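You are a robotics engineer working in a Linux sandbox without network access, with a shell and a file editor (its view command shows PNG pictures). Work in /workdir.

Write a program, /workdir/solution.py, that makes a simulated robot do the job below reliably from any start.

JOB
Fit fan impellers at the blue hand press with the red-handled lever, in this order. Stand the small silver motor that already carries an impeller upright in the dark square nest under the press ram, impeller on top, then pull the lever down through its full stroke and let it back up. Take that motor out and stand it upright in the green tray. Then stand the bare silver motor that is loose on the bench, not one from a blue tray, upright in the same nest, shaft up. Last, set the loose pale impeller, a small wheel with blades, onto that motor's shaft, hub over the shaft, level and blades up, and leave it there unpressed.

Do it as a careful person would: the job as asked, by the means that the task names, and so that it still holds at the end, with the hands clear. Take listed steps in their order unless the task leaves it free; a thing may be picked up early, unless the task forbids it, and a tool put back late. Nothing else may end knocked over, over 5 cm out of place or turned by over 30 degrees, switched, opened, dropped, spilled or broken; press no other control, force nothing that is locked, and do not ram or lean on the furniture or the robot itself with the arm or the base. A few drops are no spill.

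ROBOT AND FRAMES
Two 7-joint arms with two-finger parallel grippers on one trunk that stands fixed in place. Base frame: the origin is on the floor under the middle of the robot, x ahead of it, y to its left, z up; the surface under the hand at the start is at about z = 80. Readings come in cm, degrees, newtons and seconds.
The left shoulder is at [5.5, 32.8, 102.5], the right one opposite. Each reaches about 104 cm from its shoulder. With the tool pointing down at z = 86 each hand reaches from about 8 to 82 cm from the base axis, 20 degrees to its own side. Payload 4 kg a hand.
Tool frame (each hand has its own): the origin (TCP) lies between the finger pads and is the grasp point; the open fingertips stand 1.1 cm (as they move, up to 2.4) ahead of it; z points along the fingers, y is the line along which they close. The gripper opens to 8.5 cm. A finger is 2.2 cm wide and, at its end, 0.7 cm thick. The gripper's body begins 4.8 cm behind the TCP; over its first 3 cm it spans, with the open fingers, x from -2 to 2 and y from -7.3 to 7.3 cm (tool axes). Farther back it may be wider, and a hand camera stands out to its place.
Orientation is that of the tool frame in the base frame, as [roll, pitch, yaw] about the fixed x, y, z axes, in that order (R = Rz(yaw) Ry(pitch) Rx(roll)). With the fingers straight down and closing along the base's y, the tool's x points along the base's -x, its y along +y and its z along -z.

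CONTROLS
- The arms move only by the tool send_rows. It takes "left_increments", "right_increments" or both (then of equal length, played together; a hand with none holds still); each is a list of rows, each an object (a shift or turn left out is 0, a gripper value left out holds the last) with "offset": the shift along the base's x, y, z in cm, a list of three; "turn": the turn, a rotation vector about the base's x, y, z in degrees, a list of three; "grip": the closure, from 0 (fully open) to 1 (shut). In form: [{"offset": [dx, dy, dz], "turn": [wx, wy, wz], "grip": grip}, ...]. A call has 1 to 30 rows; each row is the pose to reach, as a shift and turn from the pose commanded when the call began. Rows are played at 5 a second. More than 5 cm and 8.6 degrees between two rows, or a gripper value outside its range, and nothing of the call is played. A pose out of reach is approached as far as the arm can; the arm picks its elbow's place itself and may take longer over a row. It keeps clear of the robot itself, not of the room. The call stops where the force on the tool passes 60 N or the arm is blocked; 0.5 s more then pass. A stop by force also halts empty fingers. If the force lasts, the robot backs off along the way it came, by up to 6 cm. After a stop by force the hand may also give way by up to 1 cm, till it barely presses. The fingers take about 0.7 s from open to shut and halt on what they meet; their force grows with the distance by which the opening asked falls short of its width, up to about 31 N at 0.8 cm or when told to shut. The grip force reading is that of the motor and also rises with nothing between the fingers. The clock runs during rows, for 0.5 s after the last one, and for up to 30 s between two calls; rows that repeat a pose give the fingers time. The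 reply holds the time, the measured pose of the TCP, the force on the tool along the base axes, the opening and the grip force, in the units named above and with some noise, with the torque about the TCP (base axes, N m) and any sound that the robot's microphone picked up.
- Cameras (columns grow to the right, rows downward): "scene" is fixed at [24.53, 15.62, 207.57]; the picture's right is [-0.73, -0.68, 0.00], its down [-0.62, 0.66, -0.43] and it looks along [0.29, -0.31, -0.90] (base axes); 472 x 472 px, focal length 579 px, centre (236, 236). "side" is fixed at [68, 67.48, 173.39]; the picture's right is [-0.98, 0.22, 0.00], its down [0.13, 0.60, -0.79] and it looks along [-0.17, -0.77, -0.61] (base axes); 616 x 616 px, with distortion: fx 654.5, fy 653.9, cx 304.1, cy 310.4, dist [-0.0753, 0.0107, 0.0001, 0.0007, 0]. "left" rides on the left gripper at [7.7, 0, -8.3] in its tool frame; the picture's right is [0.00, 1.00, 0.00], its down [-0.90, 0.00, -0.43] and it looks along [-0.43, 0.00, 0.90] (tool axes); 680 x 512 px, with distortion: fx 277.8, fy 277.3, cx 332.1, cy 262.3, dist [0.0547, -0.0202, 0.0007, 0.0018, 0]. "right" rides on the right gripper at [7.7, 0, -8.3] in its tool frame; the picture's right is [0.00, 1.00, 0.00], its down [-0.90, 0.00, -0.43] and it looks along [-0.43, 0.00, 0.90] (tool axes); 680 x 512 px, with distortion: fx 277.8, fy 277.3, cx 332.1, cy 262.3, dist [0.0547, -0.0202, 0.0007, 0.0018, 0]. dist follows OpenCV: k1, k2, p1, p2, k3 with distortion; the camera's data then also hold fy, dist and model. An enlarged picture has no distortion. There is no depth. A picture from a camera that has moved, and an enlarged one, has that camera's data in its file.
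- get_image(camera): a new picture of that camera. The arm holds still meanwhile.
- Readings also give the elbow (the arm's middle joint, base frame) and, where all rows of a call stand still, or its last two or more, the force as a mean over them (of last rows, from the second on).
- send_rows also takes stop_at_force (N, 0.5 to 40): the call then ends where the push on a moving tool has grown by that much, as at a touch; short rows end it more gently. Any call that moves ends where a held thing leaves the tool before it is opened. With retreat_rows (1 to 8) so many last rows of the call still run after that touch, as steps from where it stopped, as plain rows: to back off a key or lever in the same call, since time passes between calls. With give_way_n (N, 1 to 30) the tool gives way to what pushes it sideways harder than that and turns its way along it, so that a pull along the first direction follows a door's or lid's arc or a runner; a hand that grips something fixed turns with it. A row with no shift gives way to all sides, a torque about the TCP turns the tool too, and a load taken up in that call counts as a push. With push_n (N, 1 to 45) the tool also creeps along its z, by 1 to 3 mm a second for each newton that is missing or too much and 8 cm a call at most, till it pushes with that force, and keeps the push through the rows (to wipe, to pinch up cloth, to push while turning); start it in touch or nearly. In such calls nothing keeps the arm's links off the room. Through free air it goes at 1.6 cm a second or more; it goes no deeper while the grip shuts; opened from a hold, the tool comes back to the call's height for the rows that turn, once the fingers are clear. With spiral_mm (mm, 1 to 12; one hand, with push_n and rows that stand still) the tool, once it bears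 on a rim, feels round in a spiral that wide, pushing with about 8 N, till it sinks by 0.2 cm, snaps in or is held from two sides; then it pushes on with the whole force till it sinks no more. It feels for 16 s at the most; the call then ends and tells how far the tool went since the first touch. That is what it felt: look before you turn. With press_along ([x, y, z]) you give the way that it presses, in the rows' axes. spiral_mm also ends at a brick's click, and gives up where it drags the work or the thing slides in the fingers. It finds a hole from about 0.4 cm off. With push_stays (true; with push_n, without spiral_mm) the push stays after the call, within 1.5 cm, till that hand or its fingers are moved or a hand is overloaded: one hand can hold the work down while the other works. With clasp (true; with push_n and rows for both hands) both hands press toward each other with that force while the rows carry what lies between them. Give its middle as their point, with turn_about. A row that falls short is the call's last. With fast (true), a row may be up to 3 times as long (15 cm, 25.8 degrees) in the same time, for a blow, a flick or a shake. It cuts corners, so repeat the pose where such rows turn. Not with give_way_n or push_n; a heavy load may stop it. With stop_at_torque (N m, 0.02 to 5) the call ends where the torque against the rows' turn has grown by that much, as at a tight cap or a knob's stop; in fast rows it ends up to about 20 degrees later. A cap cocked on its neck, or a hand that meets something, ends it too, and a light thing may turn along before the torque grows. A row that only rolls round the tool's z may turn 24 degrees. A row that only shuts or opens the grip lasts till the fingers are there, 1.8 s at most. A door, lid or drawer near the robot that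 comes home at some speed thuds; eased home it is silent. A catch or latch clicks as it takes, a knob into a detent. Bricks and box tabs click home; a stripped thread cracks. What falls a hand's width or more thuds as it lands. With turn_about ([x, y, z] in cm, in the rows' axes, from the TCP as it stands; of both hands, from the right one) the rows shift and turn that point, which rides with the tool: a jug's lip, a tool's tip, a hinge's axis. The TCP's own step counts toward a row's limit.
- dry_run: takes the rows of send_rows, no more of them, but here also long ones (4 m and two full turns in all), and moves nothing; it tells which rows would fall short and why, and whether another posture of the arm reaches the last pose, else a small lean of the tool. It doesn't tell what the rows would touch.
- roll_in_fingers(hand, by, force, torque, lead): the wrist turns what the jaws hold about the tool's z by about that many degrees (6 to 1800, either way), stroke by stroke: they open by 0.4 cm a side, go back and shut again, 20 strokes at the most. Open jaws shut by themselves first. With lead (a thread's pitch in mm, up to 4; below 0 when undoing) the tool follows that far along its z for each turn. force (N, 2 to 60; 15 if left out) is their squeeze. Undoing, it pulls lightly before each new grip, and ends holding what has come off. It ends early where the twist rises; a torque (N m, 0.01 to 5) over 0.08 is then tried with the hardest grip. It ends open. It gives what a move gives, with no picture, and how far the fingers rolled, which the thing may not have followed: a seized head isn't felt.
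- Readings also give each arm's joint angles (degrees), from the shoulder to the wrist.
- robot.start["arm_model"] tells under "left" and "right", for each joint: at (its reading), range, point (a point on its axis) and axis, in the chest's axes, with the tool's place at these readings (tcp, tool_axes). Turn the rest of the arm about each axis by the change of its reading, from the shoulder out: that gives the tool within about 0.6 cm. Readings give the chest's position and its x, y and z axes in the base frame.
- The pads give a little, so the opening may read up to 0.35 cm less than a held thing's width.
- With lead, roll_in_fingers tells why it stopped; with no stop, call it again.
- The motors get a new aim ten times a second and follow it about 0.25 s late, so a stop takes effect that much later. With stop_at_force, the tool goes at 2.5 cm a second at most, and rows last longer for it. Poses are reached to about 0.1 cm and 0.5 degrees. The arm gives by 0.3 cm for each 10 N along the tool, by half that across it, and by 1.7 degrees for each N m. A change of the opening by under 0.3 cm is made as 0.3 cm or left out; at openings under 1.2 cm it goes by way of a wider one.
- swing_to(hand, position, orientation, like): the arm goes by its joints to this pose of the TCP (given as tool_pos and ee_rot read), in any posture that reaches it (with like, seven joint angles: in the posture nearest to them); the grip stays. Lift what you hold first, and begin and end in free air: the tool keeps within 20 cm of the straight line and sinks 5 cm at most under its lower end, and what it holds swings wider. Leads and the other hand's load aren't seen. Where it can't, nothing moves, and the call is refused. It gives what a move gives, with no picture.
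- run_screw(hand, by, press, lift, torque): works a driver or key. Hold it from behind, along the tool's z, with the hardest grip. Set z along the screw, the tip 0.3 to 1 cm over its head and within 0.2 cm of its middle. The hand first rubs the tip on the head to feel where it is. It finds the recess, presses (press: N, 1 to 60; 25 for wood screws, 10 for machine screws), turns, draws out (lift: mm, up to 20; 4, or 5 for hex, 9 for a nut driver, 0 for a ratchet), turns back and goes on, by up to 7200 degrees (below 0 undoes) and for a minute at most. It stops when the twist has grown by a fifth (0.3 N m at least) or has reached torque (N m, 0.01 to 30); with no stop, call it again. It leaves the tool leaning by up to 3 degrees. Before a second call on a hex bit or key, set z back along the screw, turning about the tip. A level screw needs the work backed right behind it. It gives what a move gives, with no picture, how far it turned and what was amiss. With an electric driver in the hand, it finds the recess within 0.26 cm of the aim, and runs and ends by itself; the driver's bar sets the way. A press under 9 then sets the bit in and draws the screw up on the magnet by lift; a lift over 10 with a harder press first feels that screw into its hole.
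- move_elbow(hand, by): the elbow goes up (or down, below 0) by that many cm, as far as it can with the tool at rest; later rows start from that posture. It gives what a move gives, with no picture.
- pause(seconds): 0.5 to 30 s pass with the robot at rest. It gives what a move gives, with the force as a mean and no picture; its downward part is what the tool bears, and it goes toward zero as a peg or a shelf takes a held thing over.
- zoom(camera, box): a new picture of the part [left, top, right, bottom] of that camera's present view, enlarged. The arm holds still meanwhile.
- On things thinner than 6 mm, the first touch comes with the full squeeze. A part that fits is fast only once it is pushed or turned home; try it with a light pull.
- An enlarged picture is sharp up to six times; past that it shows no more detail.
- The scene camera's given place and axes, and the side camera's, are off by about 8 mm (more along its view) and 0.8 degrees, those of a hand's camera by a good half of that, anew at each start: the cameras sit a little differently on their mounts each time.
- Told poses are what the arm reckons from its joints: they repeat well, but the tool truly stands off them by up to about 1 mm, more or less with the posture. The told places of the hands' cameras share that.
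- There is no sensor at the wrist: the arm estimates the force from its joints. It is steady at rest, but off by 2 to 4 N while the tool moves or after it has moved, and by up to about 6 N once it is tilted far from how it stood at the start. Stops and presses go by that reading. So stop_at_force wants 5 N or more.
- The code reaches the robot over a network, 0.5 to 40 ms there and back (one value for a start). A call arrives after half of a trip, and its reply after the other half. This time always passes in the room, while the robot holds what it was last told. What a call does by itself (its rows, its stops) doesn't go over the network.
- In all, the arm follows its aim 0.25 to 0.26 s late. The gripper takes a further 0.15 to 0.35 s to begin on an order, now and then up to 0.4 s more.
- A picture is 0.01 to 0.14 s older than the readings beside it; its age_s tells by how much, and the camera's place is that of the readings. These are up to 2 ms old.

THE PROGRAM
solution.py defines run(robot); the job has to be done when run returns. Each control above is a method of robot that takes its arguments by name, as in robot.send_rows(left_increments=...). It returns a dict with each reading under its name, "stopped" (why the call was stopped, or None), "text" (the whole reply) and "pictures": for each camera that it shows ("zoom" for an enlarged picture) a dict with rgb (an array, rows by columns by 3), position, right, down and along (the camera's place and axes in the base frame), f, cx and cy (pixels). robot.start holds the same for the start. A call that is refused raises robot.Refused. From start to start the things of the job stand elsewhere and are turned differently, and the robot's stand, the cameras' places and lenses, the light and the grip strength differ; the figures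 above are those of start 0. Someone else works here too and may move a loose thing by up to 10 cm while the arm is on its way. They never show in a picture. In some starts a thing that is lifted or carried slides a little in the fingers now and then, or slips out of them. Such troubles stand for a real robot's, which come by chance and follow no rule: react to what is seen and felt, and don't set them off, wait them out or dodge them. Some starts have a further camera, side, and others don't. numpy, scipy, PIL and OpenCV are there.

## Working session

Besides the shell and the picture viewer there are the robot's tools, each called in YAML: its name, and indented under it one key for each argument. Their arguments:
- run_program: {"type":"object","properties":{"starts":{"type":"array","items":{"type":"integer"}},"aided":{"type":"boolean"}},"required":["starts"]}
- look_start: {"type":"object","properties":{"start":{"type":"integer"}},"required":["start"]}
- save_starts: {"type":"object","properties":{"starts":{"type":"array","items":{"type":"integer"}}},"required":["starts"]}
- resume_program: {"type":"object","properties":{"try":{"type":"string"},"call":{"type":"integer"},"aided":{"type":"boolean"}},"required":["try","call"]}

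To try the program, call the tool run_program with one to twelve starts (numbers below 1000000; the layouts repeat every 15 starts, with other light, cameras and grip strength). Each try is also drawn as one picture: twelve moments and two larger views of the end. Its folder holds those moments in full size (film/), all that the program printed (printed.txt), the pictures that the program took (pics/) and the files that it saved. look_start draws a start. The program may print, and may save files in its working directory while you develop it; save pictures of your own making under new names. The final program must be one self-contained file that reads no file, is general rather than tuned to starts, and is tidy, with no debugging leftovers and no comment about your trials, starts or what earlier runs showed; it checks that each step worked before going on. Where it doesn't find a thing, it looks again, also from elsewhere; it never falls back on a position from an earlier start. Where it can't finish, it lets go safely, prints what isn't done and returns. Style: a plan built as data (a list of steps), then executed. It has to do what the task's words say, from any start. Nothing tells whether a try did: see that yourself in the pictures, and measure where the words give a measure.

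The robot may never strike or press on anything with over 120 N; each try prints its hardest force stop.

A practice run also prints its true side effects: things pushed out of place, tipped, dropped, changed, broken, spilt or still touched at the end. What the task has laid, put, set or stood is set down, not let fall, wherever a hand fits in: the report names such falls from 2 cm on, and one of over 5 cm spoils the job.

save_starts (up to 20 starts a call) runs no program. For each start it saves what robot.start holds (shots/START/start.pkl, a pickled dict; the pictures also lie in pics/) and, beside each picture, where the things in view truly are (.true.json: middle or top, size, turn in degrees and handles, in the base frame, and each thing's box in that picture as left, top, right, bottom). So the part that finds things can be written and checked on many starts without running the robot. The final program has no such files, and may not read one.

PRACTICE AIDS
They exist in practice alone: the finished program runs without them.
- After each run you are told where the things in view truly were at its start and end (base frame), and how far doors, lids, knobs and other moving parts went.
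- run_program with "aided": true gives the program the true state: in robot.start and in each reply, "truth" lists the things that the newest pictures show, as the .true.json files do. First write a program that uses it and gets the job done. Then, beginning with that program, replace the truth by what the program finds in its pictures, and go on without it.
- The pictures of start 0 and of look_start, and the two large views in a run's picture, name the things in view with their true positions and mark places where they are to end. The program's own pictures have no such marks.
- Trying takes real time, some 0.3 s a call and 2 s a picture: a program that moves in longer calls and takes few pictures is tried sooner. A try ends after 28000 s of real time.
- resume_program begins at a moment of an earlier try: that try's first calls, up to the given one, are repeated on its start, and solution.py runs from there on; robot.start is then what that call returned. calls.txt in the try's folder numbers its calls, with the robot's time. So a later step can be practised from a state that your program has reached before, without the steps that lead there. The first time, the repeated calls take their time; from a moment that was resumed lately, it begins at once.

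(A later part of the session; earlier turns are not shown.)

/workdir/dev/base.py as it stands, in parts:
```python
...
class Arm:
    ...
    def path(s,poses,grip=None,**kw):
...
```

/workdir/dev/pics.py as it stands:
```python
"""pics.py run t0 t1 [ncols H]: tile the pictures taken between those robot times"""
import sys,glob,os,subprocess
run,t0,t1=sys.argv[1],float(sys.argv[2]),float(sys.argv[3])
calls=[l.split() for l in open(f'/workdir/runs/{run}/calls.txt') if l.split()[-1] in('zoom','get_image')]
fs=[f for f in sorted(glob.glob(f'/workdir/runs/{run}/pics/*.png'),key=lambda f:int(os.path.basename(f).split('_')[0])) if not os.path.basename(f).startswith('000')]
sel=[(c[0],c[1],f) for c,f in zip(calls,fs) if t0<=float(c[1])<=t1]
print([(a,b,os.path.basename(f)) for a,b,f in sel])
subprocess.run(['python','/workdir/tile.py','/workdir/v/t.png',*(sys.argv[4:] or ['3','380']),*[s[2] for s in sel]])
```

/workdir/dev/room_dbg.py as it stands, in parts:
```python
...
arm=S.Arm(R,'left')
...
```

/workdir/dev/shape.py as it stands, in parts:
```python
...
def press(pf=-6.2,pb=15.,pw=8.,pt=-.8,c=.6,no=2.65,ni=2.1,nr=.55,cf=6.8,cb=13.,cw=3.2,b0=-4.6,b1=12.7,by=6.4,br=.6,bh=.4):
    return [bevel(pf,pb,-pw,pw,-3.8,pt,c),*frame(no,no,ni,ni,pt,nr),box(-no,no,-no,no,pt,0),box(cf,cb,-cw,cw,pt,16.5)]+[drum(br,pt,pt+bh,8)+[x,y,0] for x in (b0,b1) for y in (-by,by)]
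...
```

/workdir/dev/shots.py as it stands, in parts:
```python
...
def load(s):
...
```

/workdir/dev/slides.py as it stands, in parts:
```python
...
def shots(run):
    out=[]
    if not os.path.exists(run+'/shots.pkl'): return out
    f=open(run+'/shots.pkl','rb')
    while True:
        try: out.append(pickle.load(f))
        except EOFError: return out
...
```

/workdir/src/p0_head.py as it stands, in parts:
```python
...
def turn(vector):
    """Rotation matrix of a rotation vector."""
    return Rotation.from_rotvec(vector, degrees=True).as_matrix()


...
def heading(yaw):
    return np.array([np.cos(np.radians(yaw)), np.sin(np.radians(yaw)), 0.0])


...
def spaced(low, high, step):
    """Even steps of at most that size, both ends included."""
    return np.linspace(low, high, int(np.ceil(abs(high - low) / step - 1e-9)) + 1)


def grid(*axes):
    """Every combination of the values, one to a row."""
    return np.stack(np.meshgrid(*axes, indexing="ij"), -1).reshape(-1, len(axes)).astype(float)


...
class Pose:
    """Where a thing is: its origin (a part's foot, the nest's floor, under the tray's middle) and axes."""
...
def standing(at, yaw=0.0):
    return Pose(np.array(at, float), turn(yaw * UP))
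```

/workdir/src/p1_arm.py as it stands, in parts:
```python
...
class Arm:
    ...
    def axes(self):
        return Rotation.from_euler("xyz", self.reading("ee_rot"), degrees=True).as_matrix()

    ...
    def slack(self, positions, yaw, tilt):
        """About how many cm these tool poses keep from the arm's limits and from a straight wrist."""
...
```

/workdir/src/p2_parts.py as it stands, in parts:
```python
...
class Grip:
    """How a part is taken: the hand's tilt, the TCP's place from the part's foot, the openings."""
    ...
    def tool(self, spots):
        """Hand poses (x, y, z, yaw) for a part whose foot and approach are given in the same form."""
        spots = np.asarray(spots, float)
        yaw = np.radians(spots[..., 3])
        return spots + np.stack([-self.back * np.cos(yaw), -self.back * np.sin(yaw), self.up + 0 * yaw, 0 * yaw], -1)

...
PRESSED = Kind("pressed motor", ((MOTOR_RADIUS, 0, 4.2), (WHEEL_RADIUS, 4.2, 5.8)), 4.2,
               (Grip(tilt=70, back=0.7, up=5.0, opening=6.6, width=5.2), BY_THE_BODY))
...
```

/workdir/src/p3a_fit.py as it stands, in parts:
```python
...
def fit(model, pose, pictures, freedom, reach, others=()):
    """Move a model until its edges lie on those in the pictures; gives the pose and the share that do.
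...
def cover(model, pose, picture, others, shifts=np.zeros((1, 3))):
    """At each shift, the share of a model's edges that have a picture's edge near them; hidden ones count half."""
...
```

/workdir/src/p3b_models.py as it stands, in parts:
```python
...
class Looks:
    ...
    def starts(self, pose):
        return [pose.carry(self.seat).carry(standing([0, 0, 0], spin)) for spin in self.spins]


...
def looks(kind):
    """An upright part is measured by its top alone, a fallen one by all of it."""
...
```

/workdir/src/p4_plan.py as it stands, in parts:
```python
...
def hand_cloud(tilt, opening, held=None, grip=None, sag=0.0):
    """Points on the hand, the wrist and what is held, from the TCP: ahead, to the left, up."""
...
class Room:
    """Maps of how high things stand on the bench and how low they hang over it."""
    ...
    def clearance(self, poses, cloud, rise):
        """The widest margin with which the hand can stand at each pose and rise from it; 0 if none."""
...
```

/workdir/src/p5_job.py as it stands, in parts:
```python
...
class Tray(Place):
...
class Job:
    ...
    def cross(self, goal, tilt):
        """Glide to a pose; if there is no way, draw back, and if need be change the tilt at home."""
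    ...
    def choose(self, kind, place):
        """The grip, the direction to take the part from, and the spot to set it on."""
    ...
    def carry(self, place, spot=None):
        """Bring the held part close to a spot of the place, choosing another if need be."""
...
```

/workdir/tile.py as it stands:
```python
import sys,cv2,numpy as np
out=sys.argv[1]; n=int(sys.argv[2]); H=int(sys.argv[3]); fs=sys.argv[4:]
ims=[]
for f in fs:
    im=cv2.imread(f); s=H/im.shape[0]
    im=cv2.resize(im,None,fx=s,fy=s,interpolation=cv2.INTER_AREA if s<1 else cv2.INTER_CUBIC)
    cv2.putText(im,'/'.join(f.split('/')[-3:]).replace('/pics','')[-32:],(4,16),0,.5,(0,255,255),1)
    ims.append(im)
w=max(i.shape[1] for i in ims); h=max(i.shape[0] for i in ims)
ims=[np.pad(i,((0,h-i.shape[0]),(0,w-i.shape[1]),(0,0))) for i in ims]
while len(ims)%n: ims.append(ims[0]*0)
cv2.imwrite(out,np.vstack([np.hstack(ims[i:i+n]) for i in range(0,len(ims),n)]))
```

View /workdir/v/t.png

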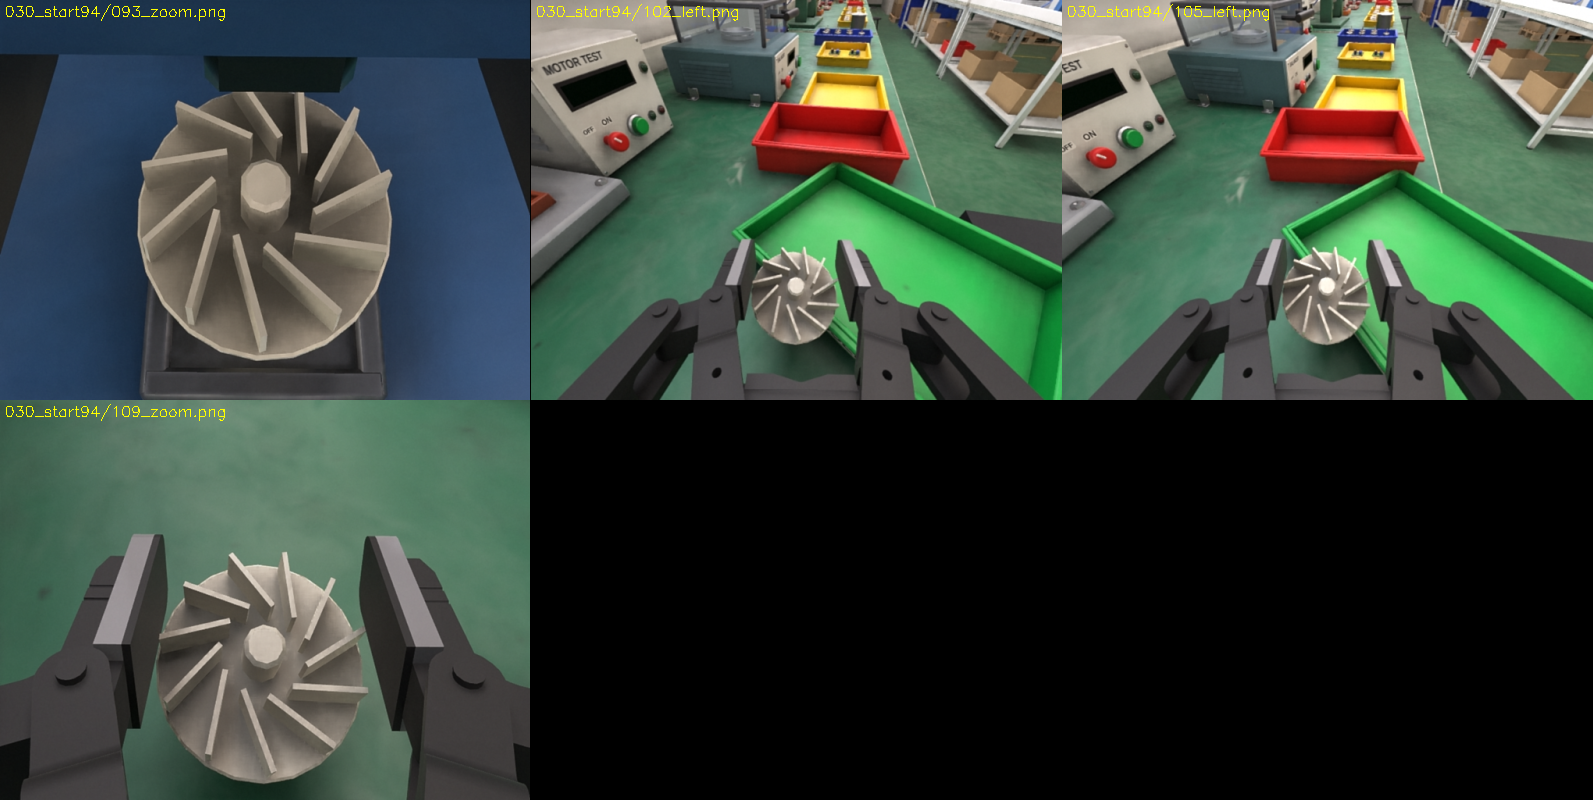

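```bash
cd /workdir; cat dev/slides.py; cat dev/shots.py; python dev/slides.py 2>&1 | tail -60
```

```text
import sys,re,glob,pickle,os
import numpy as np
def shots(run):
    out=[]
    if not os.path.exists(run+'/shots.pkl'): return out
    f=open(run+'/shots.pkl','rb')
    while True:
        try: out.append(pickle.load(f))
        except EOFError: return out
n=0;tot={}
for run in sorted(sum((glob.glob(f'/workdir/runs/{p}_start*') for p in sys.argv[1:]),[])):
    L=open(run+'/log.txt').read().split('\n'); ss=shots(run)
    for i,l in enumerate(L):
        m=re.match(r'(\d+) TAKEN (.*?) (-?\d+) ([\d.]+) ([\d.]+)$',l) or re.match(r'(\d+) TAKEN (.*?) ()()([\d.]+)$',l)
        if not m: continue
        name=m[2]; tot[name]=tot.get(name,0)+1
        for l2 in L[i+1:i+8]:
            if 'STOP' in l2: print(run[-11:],name,m[4],'OUT',l2[-32:]); break
            k=re.match(r'(\d+) '+name+r' ([\d.]+) \[(.*)\] (\S+) (\S+)',l2)
            if k and ss:
                s=min((s for s in ss if s['args']),key=lambda s:abs(s['time']-int(k[1])))
                z=float(k[3].split()[2]); up=float(m[4]) if m[4] else np.nan; d=s['tool'][0][2]-z-up
                if abs(d)>0.35 or float(k[5])>3: print(run[-11:],name,m[4],'slid',round(d,2),'lean',k[5])
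                break
print(tot)
import sys,glob,json,os,pickle
sys.path.insert(0,'/workdir')
import numpy as np, cv2
import solution as S
def shots(run):
    f=open(f'/workdir/runs/{run}/shots.pkl','rb'); out=[]
    while True:
        try: out.append(pickle.load(f))
        except EOFError: break
    fs=[f for f in sorted(glob.glob(f'/workdir/runs/{run}/pics/*.png'),key=lambda f:int(os.path.basename(f).split('_')[0])) if not os.path.basename(f).startswith('000')]
    fs=fs[len(fs)-len(out):]
    for s,f in zip(out,fs): s['file']=f
    return out
KINDS={k.name:k for k in (S.FITTED,S.PRESSED,S.BARE,S.WHEEL,*S.FALLEN)}
def load(s):
    d=json.load(open(s['file'].replace('.png','.json'))); d['rgb']=cv2.imread(s['file'])[...,::-1]
    tool=S.Pose(*s['tool'])
    pic=S.Picture(d,S.Pose(*s['camera']),[(S.gripper_model(s['opening']),tool)])
    class A: side='left'; pose=tool
    class R: start={'pictures':{'left':None}}
    sc=S.Scene(R,A); sc.press=s['press'] and S.Pose(*s['press']); sc.tray=s['tray'] and S.Pose(*s['tray'])
    sc.parts={KINDS[k]:S.Pose(*v) for k,v in s['parts'].items()}
    sc.mounting=tool.relative(pic.camera); sc.picture=lambda *a,**k:pic
    return pic,sc,d
def tiles(images,cols,H,out='/workdir/v/t.png'):
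    ims=[cv2.resize(i,(H,H)) for i in images]
    while len(ims)%cols: ims.append(np.zeros_like(ims[0]))
    cv2.imwrite(out,np.vstack([np.hstack(ims[i:i+cols]) for i in range(0,len(ims),cols)]))
def label(im,text):
    im=np.ascontiguousarray(im); cv2.putText(im,text,(6,28),cv2.FONT_HERSHEY_SIMPLEX,0.9*im.shape[0]/512,(0,255,255),2); return im
{}
```

```bash
cd /workdir; python dev/slides.py 022 023 024 025 026 027 030 2>&1 | tail -60; cat > /tmp/a.py <<'E'
import sys; sys.path.insert(0,'/workdir/dev')
from shots import *
for run,t in (('030_start94',163),('030_start92',441)):
    s=min((s for s in shots(run) if s['args']),key=lambda s:abs(s['time']-t))
    pic,sc,d=load(s); tool=S.Pose(*s['tool'])
    yaw=np.degrees(np.arctan2(tool.axes[1,2],tool.axes[0,2]))
    g=S.PRESSED.grips[0]
    base=tool.at+g.back*S.heading(yaw)-g.up*S.UP
    for drop in (1.5,2,2.5,3):
        look=S.looks(S.PRESSED)
        best=max((S.fit(look.model,st,[pic],[.5,.5,.5,6,6,10],0.6) for st in look.starts(S.standing(base-drop*S.UP))),key=S.share_of)
        p=best[0].carry(S.standing(-look.seat.at))
        print(run,drop,round(best[1],2),(p.at-base).round(2),round(p.lean,1))
E
python /tmp/a.py
```

```text
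Traceback (most recent call last):
  File "/workdir/dev/slides.py", line 12, in <module>
    L=open(run+'/log.txt').read().split('\n'); ss=shots(run)
      ~~~~^^^^^^^^^^^^^^^^
FileNotFoundError: [Errno 2] No such file or directory: '/workdir/runs/022_start0/log.txt'
030_start94 1.5 0.19 [ 0.34  1.37 -1.31] 12.5
030_start94 2 0.68 [ 0.27 -0.41 -1.79] 10.1
030_start94 2.5 0.68 [ 0.27 -0.41 -1.79] 10.1
030_start94 3 0.68 [ 0.27 -0.41 -1.79] 10.1
030_start92 1.5 0.13 [-0.36  1.05 -1.02] 9.3
030_start92 2 0.16 [-0.22  0.97 -2.81] 13.6
030_start92 2.5 0.17 [-0.25  0.71 -3.07] 10.6
030_start92 3 0.16 [-0.07  0.09 -3.68] 3.7
```

```bash
cd /workdir; ls runs/*/log.txt | sed 's/runs.//; s/_.*//' | uniq -c | tr '\n' ' '; python dev/slides.py 024 025 026 027 030 2>&1 | tail -60;  python dev/pics.py 030_start92 425 475 4 380
```

```text
      1 021       3 023       6 024      12 025       2 026      10 027       6 028       5 029      12 030 026_start61 motor with the loose impeller 2.70 slid 1.32 lean 19.61
026_start61 pressed motor 5.00 slid 5.93 lean 0.15
026_start61 fallen bare motor 2.17 slid 6.88 lean 0.00
026_start63 motor with the loose impeller 2.70 slid 1.18 lean 19.64
026_start63 pressed motor 5.00 OUT  one 1 [40.06 -10.14 89.62] 3.28
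027_start68 bare motor 2.75 slid 0.67 lean 43.94
027_start72 pressed motor 5.00 OUT d one 1 [60.71 10.58 90.32] 3.00
027_start73 bare motor 2.75 OUT d one 1 [69.97 17.03 87.97] 0.00
030_start90 bare motor 2.75 slid 0.72 lean 44.08
030_start90 fallen bare motor 2.27 OUT d one 1 [54.08 -0.15 84.61] 0.00
030_start90 fallen bare motor 2.27 slid 6.81 lean 87.40
030_start92 motor with the loose impeller 2.70 slid 1.11 lean 20.16
030_start92 pressed motor 5.00 OUT  one 1 [55.24 -24.70 87.00] 2.88
030_start92 fallen pressed motor 2.94 slid 6.68 lean 75.91
030_start92 fallen pressed motor 3.37 OUT ed one 1 [49.60 2.04 85.20] 0.00
030_start92 fallen pressed motor 2.34 slid 6.6 lean 74.42
030_start92 pressed motor 5.00 slid 5.62 lean 0.13
030_start92 bare motor 5.95 slid 6.94 lean 0.11
030_start93 pressed motor 5.00 OUT d one 1 [61.68 -7.09 86.84] 3.96
030_start93 fallen pressed motor 3.34 OUT d one 1 [67.06 -4.35 87.18] 0.00
030_start93 fallen pressed motor 2.34 slid 6.82 lean 74.96
030_start93 fallen pressed motor 3.37 OUT ed one 1 [47.93 3.45 85.93] 0.00
030_start93 fallen pressed motor 3.37 slid 24.55 lean 74.39
030_start95 impeller 2.05 OUT ed one 1 [57.46 7.93 83.78] 3.40
{'motor with the loose impeller': 26, 'pressed motor': 30, 'bare motor': 25, 'fallen bare motor': 4, 'fallen pressed motor': 11, 'impeller': 21}
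[('209', '425.8', '246_left.png'), ('211', '426.9', '248_zoom.png'), ('217', '440.2', '255_left.png'), ('219', '441.3', '257_zoom.png'), ('222', '450.7', '260_zoom.png'), ('227', '461.3', '266_left.png'), ('229', '462.6', '268_zoom.png'), ('233', '468.9', '272_left.png'), ('235', '470.0', '274_zoom.png'), ('238', '473.4', '277_left.png'), ('240', '474.5', '279_zoom.png')]
```

View /workdir/v/t.png

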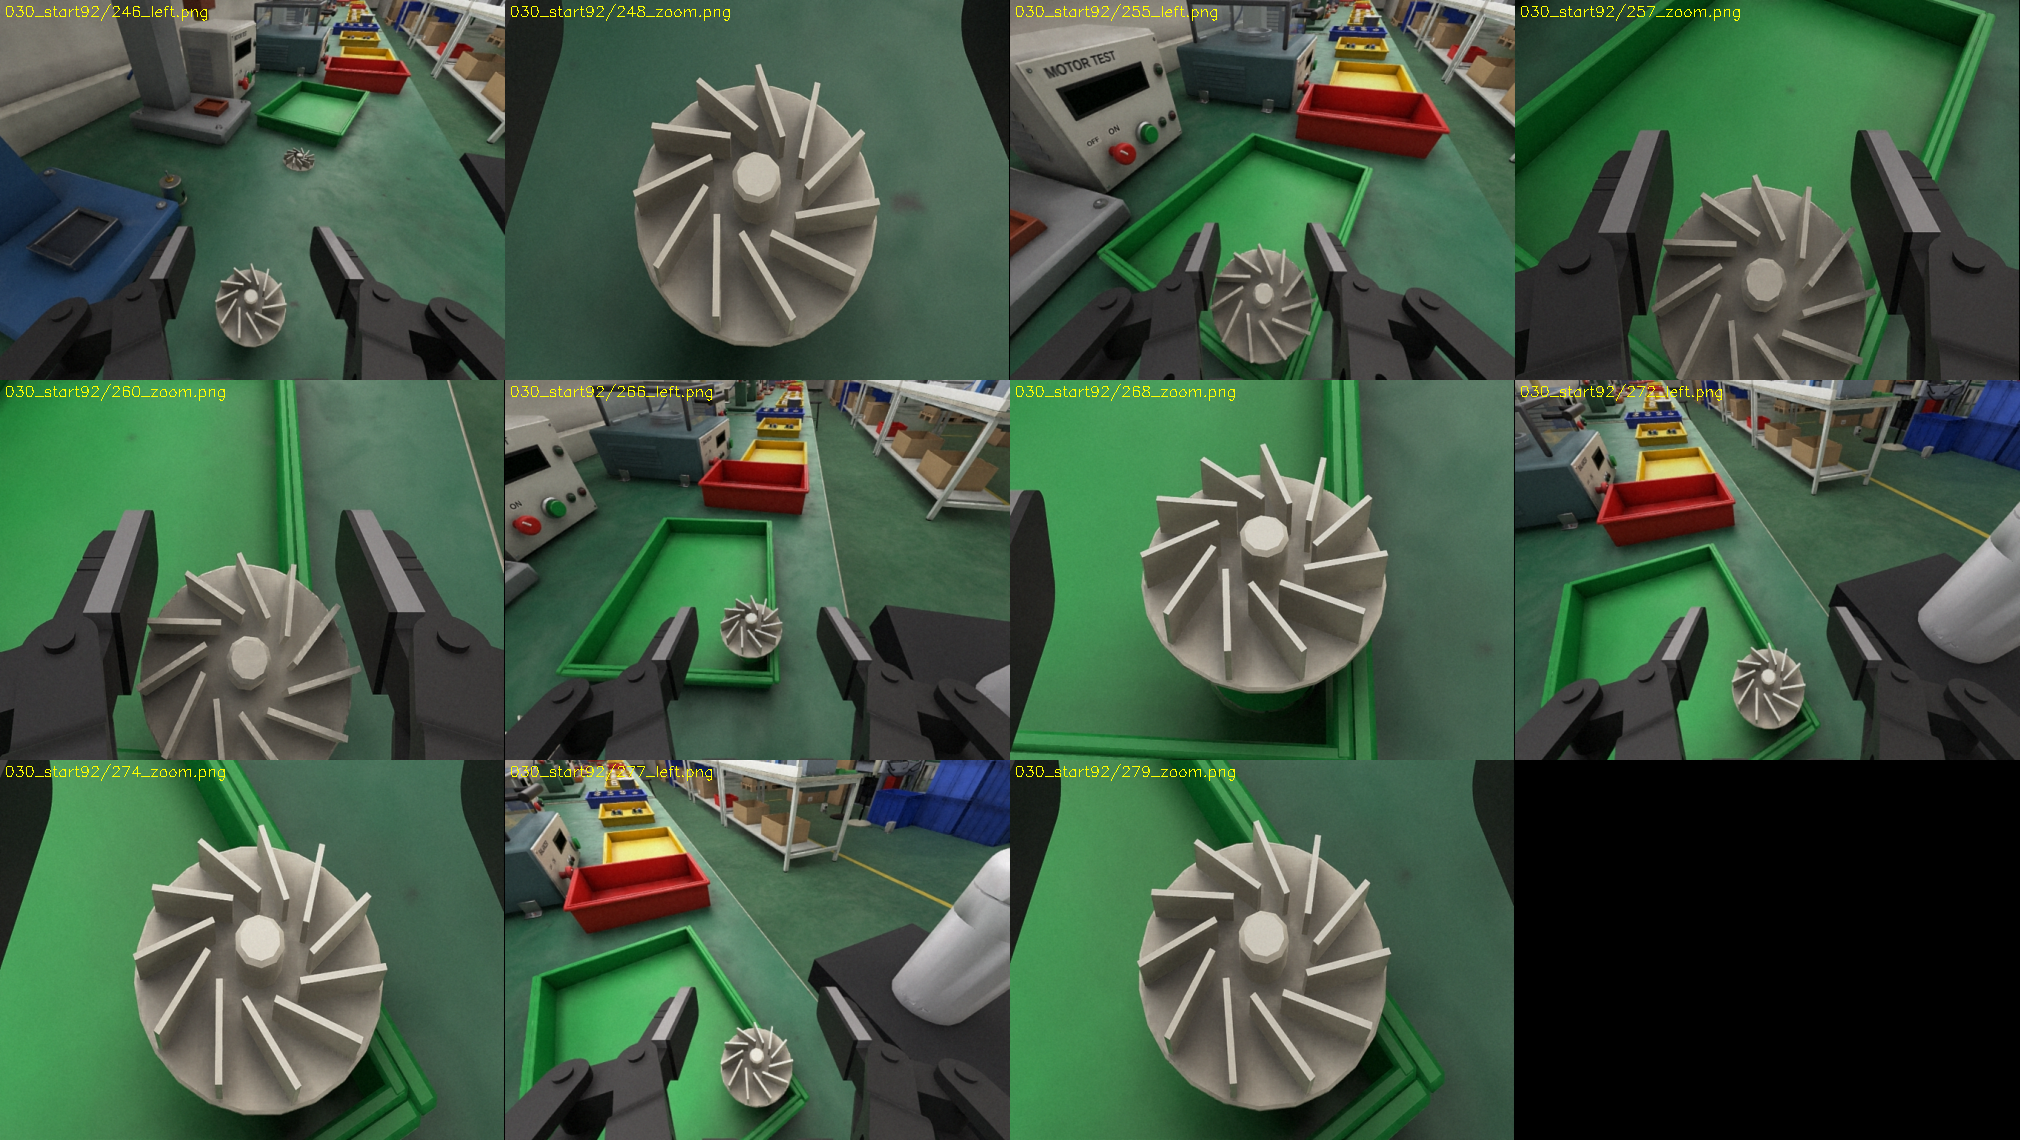

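```bash
cd /workdir; cat dev/trouble.py; cat dev/coverage.py; cat dev/sub.py; for r in runs/02[5-9]* runs/030*; do n=${r##*start}; echo -n "$((n%15)) $n "; grep -m1 -h " tray [0-9]" $r/log.txt | cut -d' ' -f5-; done | sort -n | awk '{printf "%s | ", $0; if (NR%3==0) print ""}'
```

```text
import sys,pickle; sys.path.insert(0,'/workdir/dev')
from shots import *
def troubles(run):
    f=open(f'/workdir/runs/{run}/troubles.pkl','rb'); out=[]
    while True:
        try: out.append(pickle.load(f))
        except EOFError: return out
def job_at(t):
    class R: start={**t['model'],**t['reply'],'time':t['time'],'pictures':{'left':None}}
    job=S.Job(R); sc=job.scene
    sc.press=S.Pose(*t['press']); sc.tray=t['tray'] and S.Pose(*t['tray']); sc.parts={KINDS[k]:S.Pose(*v) for k,v in t['parts'].items()}; sc.loose=list(sc.parts)
    sc.bench,sc.clutter=(np.unpackbits(t[k]).reshape(S.MAP_SHAPE)>0 for k in ('bench','clutter'))
    return job
def roompic(sc):
    room=S.Room(sc); im=np.zeros(S.MAP_SHAPE+(3,),np.uint8); im[sc.bench]=(0,80,0)
    f=np.where(np.isfinite(room.floor),np.clip((room.floor-80)*12+60,0,255),0); im[...,2]=f; im[np.isfinite(room.ceiling),0]=200
    return im[::-1,::-1]
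import sys,time,pickle,os; sys.path.insert(0,'/workdir/dev')
from room_dbg import *
from multiprocessing import Pool
RUNS=[f'027_start{n}' for n in range(64,74)]+[f'028_start{n}' for n in range(75,79)]
def base(run):
    f=f'/workdir/v/base_{run}.pkl'
    if not os.path.exists(f):
        t=[int(l.split()[0]) for l in open(f'/workdir/runs/{run}/log.txt') if 'DONE look' in l][0]
        sc,_=scene_at(run,(0,t+.6)); s=[s for s in shots(run) if s['time']>t+1][0]
        pickle.dump((s,sc.bench,sc.clutter),open(f,'wb'))
    s,bench,clutter=pickle.load(open(f,'rb'))
    job=S.Job(R); sc=job.scene; sc.bench,sc.clutter=bench,clutter; sc.press,sc.tray=S.Pose(*s['press']),S.Pose(*s['tray'])
    sc.parts={KINDS[k]:S.Pose(*v) for k,v in s['parts'].items()}
    return job
def one(a):
    run,name,seed=a; job=base(run); sc=job.scene; kind=KINDS[name]; rng=np.random.default_rng(seed); up=kind.upright
    first=sc.press.at if up is S.PRESSED else sc.parts[up].at; last=sc.tray.at if up is S.PRESSED else sc.press.at
    for k in ([S.FITTED] if up is not S.FITTED else [])+[up]: sc.parts.pop(k,None)
    room=S.Room(sc)
    for _ in range(200):
        at=first+rng.uniform(0,1)*(last-first)+rng.normal(size=3)*[3.5,3.5,0]; at[2]=sc.ground(kind,at[None])[0]; pose=S.standing(at,rng.uniform(-180,180))
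        pts=pose.carry(kind.rest).place(np.vstack([S.ring(r,z,12) for r,a_,b_ in up.bulk for z in np.linspace(a_,b_,3)]))
        cells=tuple(np.array([S.cell_of(p) for p in pts]).T)
        if (room.floor[cells]<pts[:,2]+0.4).all() and sc.bench[cells].all(): break
    sc.parts[kind]=pose; where='plate' if at[2]>sc.level+2 else 'tray' if at[2]>sc.level+0.2 else 'bench'
    t=time.time()
    for turn_up in (True,False):
        try: g,y,s=job.choose(kind,S.Clearing(at,kind,turn_up)); return where,(round(g.tilt),g.turn),run,sc.press.local(at).round(1),round(pose.yaw),time.time()-t
        except S.NoWay: pass
    return where,None,run,sc.press.local(at).round(1),round(pose.yaw),time.time()-t
if __name__=='__main__':
    for r in RUNS: base(r)
    name,n=sys.argv[1],int(sys.argv[2])
    res=Pool(2).map(one,[(r,name,100*i+j) for i,r in enumerate(RUNS) for j in range(n)])
    from collections import Counter
    for w in ('bench','tray','plate'): print(w,sum(r[1] is not None for r in res if r[0]==w),'/',sum(r[0]==w for r in res))
    print(Counter(r[1] and r[1][0] for r in res),'max time',max(r[-1] for r in res))
    for r in res:
        if r[1] is None: print(r[0],r[2][-2:],r[3],r[4],end=' | ')
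def sub(f,*pairs):
    s=open('/workdir/src/'+f).read()
    for a,b in pairs:
        assert s.count(a)==1,(f,a,s.count(a))
        s=s.replace(a,b)
    open('/workdir/src/'+f,'w').write(s)
def between(f,a,b,new):
    s=open('/workdir/src/'+f).read(); assert s.count(a)==1,(f,a,s.count(a)); i=s.index(a); j=s.index(b,i) if b else len(s)
    open('/workdir/src/'+f,'w').write(s[:i]+new+s[j:])
0 45 -45.67 80.05] 88.38 | 0 75 [49.13 -45.57 80.01] 88.30 | 0 90 [49.18 -45.49 80.02] 88.40 | 
1 46 -22.04 79.92] 89.73 | 1 61 [37.93 -22.07 80.03] 89.76 | 1 76 [37.90 -22.08 79.98] 89.79 | 
1 91 [37.89 -22.05 79.99] 89.63 | 2 47 -42.37 80.04] 77.65 | 2 77 [50.03 -42.22 80.01] 77.72 | 
2 92 [49.93 -42.38 80.04] 77.58 | 3 48 -24.71 79.97] 43.61 | 3 63 [39.91 -24.62 80.00] 43.76 | 
3 78 [39.66 -24.74 80.02] 43.54 | 3 93 [39.88 -24.64 80.07] 43.73 | 4 49 -25.12 79.97] 153.53 | 
4 64 [35.11 -24.58 79.88] 150.44 | 4 79 [35.09 -24.63 80.05] 150.64 | 4 94 [35.13 -25.05 80.04] 153.66 | 
5 50 -6.46 79.91] 82.51 | 5 65 [36.78 -6.40 79.96] 82.50 | 5 80 [36.87 -6.41 80.00] 82.45 | 
5 95 [36.91 -6.40 80.12] 82.58 | 6 66 [43.37 -40.60 79.98] 62.45 | 6 81 [43.43 -40.52 79.86] 62.43 | 
6 96 [43.46 -40.35 80.11] 62.41 | 7 67 [43.67 -15.36 80.10] 134.70 | 7 82 [43.67 -15.28 79.96] 134.92 | 
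7 97 [43.70 -15.32 80.07] 134.88 | 8 68 [45.80 -22.95 80.18] 111.40 | 8 83 [45.79 -23.06 80.23] 111.45 | 
9 54 -25.68 79.94] 157.65 | 9 69 [58.10 -25.69 80.08] 157.73 | 9 84 [57.99 -25.79 80.06] 157.64 | 
10 55 -43.69 80.00] 16.04 | 10 70 [49.48 -44.29 79.96] 15.68 | 10 85 [49.52 -44.10 80.04] 15.78 | 
11 56 -21.65 80.10] 87.43 | 11 71 [39.53 -21.58 80.13] 87.42 | 11 86 [39.49 -21.72 80.38] 87.25 | 
12 57 -24.09 80.04] 85.49 | 12 72 [41.24 -24.06 80.12] 85.56 | 12 87 [41.31 -24.08 80.01] 85.50 | 
13 58 -20.00 79.97] 11.55 | 13 73 [46.57 -20.12 80.14] 11.43 | 13 88 [46.45 -19.95 80.06] 11.56 | 
14 59 -26.47 80.04] 13.57 | 14 89 [57.61 -26.41 80.03] 13.62 | 
```

```bash
cd /workdir; cat > dev/traygrip.py <<'E'
import sys; sys.path.insert(0,'/workdir/dev')
from coverage import *
import dataclasses
RUNS=[f'027_start{n}' for n in range(64,74)]+[f'028_start{n}' for n in range(75,79)]+['030_start89']
def one(run):
    job=base(run); sc=job.scene; sc.parts.pop(S.FITTED,None); sc.parts[S.PRESSED]=S.standing(sc.press.at); out=[run[-2:]]
    for g in (S.BY_THE_BODY,S.Grip(67,1.4,2.62,6.4,2.8),S.Grip(64,1.45,2.55,6.4,2.8),S.Grip(64,1.45,2.55,5.6,2.8),S.PRESSED.grips[0]):
        object.__setattr__(S.PRESSED,'grips',(g,)+S.PRESSED.grips)
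        keep=S.PRESSED.grips; object.__setattr__(S.PRESSED,'grips',(g,))
        try:
            _,y,s=job.choose(S.PRESSED,S.Tray()); room=S.Room(sc,without=S.PRESSED); p=g.tool(s[None])
            t=g.tool(np.r_[sc.press.at,y][None]); cl=S.hand_cloud(g.tilt,g.opening)
            out.append(f"[{room.clearance(t,cl,S.HOVER)[0]} {room.clearance(p,cl,S.HOVER)[0]} slack {job.arm.slack(p[:,:3],p[:,3],g.tilt)[0]:.1f} yaw {s[3]:.0f}]")
        except S.NoWay: out.append('   -   ')
        object.__setattr__(S.PRESSED,'grips',keep[1:])
    return ' '.join(out)
if __name__=='__main__':
    for r in Pool(2).map(one,RUNS): print(r)
E
time python dev/traygrip.py
```

```text
64 [1.5 1.0 slack 5.4 yaw -56] [1.5 1.0 slack 5.7 yaw -56] [0.25 1.0 slack 4.8 yaw -56]    -    [1.5 1.5 slack 6.4 yaw -56]
65 [1.5 1.5 slack 5.9 yaw -78] [1.5 1.5 slack 4.8 yaw -78] [0.25 1.5 slack 5.5 yaw -78]    -    [1.5 1.5 slack 5.9 yaw -78]
66 [1.5 1.5 slack 4.1 yaw -100] [1.5 1.5 slack 3.9 yaw -100] [0.25 1.5 slack 7.5 yaw -93]    -    [1.5 1.5 slack 5.2 yaw -41]
67 [1.5 1.5 slack 4.8 yaw -27] [1.5 1.5 slack 5.3 yaw -27] [0.25 1.5 slack 4.9 yaw -27]    -    [1.5 1.5 slack 5.7 yaw 18]
68 [1.5 1.5 slack 10.7 yaw -49] [1.5 1.5 slack 11.0 yaw -49] [0.25 1.5 slack 8.3 yaw -41]    -    [1.5 1.5 slack 5.9 yaw -41]
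69 [1.5 1.5 slack 6.8 yaw -4] [1.5 1.5 slack 6.7 yaw -4] [0.25 1.5 slack 7.6 yaw -4]    -    [1.5 1.5 slack 6.0 yaw -4]
70    -    [1.5 0.25 slack 7.9 yaw -71] [0.25 0.6 slack 7.5 yaw -78]    -    [1.5 1.5 slack 10.7 yaw -34]
71 [1.5 1.5 slack 12.4 yaw -71] [1.5 1.0 slack 10.5 yaw -63] [0.25 1.5 slack 12.8 yaw -71]    -    [1.5 1.5 slack 6.2 yaw -63]
72 [1.5 1.5 slack 12.0 yaw -115] [1.5 1.0 slack 12.0 yaw -63] [0.25 1.5 slack 14.4 yaw -71]    -    [1.5 1.5 slack 8.1 yaw -56]
73 [1.5 1.0 slack 6.6 yaw 18] [1.5 1.0 slack 6.8 yaw 18] [0.25 1.5 slack 7.0 yaw 18]    -    [1.5 1.5 slack 6.4 yaw 18]
75 [1.5 1.0 slack 5.2 yaw -71] [1.5 1.0 slack 1.6 yaw -86] [0.25 1.0 slack 6.9 yaw -93]    -    [1.5 1.5 slack 11.0 yaw -49]
76 [1.5 1.5 slack 11.0 yaw -71] [1.5 1.5 slack 11.2 yaw -71] [0.25 1.5 slack 7.9 yaw -63]    -    [1.5 1.5 slack 5.7 yaw -63]
77 [1.5 1.0 slack 6.7 yaw -71] [1.5 1.0 slack 6.0 yaw -78] [0.25 1.5 slack 5.6 yaw -78]    -    [1.5 1.5 slack 5.4 yaw -27]
78 [1.5 1.5 slack 12.9 yaw -115] [1.5 1.5 slack 13.0 yaw -115] [0.25 1.5 slack 12.8 yaw -115]    -    [1.5 1.5 slack 5.4 yaw -34]
89 [1.5 1.5 slack 5.9 yaw -4] [1.5 1.5 slack 5.5 yaw -4] [0.25 1.5 slack 5.4 yaw -4]    -    [1.5 1.5 slack 16.0 yaw -34]
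real	0m12.050s
user	0m20.010s
sys	0m2.315s
```

```bash
cd /workdir; cat > /tmp/a.py <<'E'
import sys,time; sys.path.insert(0,'/workdir/dev')
from shots import *
for run,t,kind in (('030_start94',163,S.PRESSED),('030_start92',441,S.PRESSED),('030_start92',451,S.PRESSED)):
    s=min((s for s in shots(run) if s['args']),key=lambda s:abs(s['time']-t))
    pic,sc,d=load(s); tool=S.Pose(*s['tool'])
    yaw=np.degrees(np.arctan2(tool.axes[1,2],tool.axes[0,2])); h=S.heading(yaw); side=np.cross(S.UP,h)
    g=kind.grips[0]; look=S.looks(kind)
    base=tool.at+g.back*h-g.up*S.UP
    t0=time.time()
    shifts=S.grid(S.spaced(-2.5,2.5,.15),S.spaced(-2.5,.5,.3),[-.2,0,.2])@np.array([h,S.UP,side]); ov=[]
    for lean in range(-40,61,10):
        R=S.turn(lean*side); p=S.Pose(tool.at+g.back*h-R@(g.up*S.UP),R)
        for st in look.starts(p):
            c=S.cover(look.model,st,pic,[],shifts); ov.append((S.Pose(st.at+shifts[c.argmax()],st.axes),c.max()))
    print(time.time()-t0)
    for o,c in sorted(ov,key=S.share_of)[-5:]:
        p,sh=S.fit(look.model,o,[pic],[.5,.5,.5,6,6,10],0.6); p=p.carry(S.standing(-look.seat.at))
        print(run,round(c,2),round(sh,2),((p.at-base)@np.array([h,side,S.UP]).T).round(2),(p.axes[:,2]@np.array([h,side,S.UP]).T).round(2))
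E
python /tmp/a.py
```

```text
2.9530880451202393
030_start94 0.57 0.68 [ 0.36  0.34 -1.79] [-0.16 -0.06  0.98]
030_start94 0.58 0.68 [ 0.35  0.34 -1.79] [-0.16 -0.06  0.98]
030_start94 0.61 0.68 [ 0.35  0.34 -1.79] [-0.16 -0.06  0.98]
030_start94 0.61 0.68 [ 0.35  0.34 -1.79] [-0.16 -0.06  0.98]
030_start94 0.64 0.68 [ 0.36  0.34 -1.79] [-0.16 -0.06  0.98]
2.8119397163391113
030_start92 0.5 0.18 [-3.79  0.29  0.06] [ 0.85 -0.03  0.52]
030_start92 0.53 0.69 [-0.57  0.18 -1.46] [-0.21 -0.03  0.98]
030_start92 0.55 0.49 [-0.39  0.17 -1.57] [-0.24 -0.02  0.97]
030_start92 0.62 0.7 [-0.57  0.18 -1.46] [-0.21 -0.03  0.98]
030_start92 0.63 0.7 [-0.57  0.18 -1.46] [-0.21 -0.03  0.98]
3.7638425827026367
030_start92 0.52 0.2 [ 1.72 -0.06 -2.2 ] [-0.55  0.01  0.83]
030_start92 0.53 0.69 [-0.51  0.14 -1.39] [-0.22 -0.02  0.97]
030_start92 0.57 0.69 [-0.51  0.13 -1.39] [-0.22 -0.02  0.97]
030_start92 0.64 0.69 [-0.51  0.14 -1.39] [-0.22 -0.02  0.97]
030_start92 0.65 0.69 [-0.51  0.14 -1.39] [-0.22 -0.02  0.97]
```

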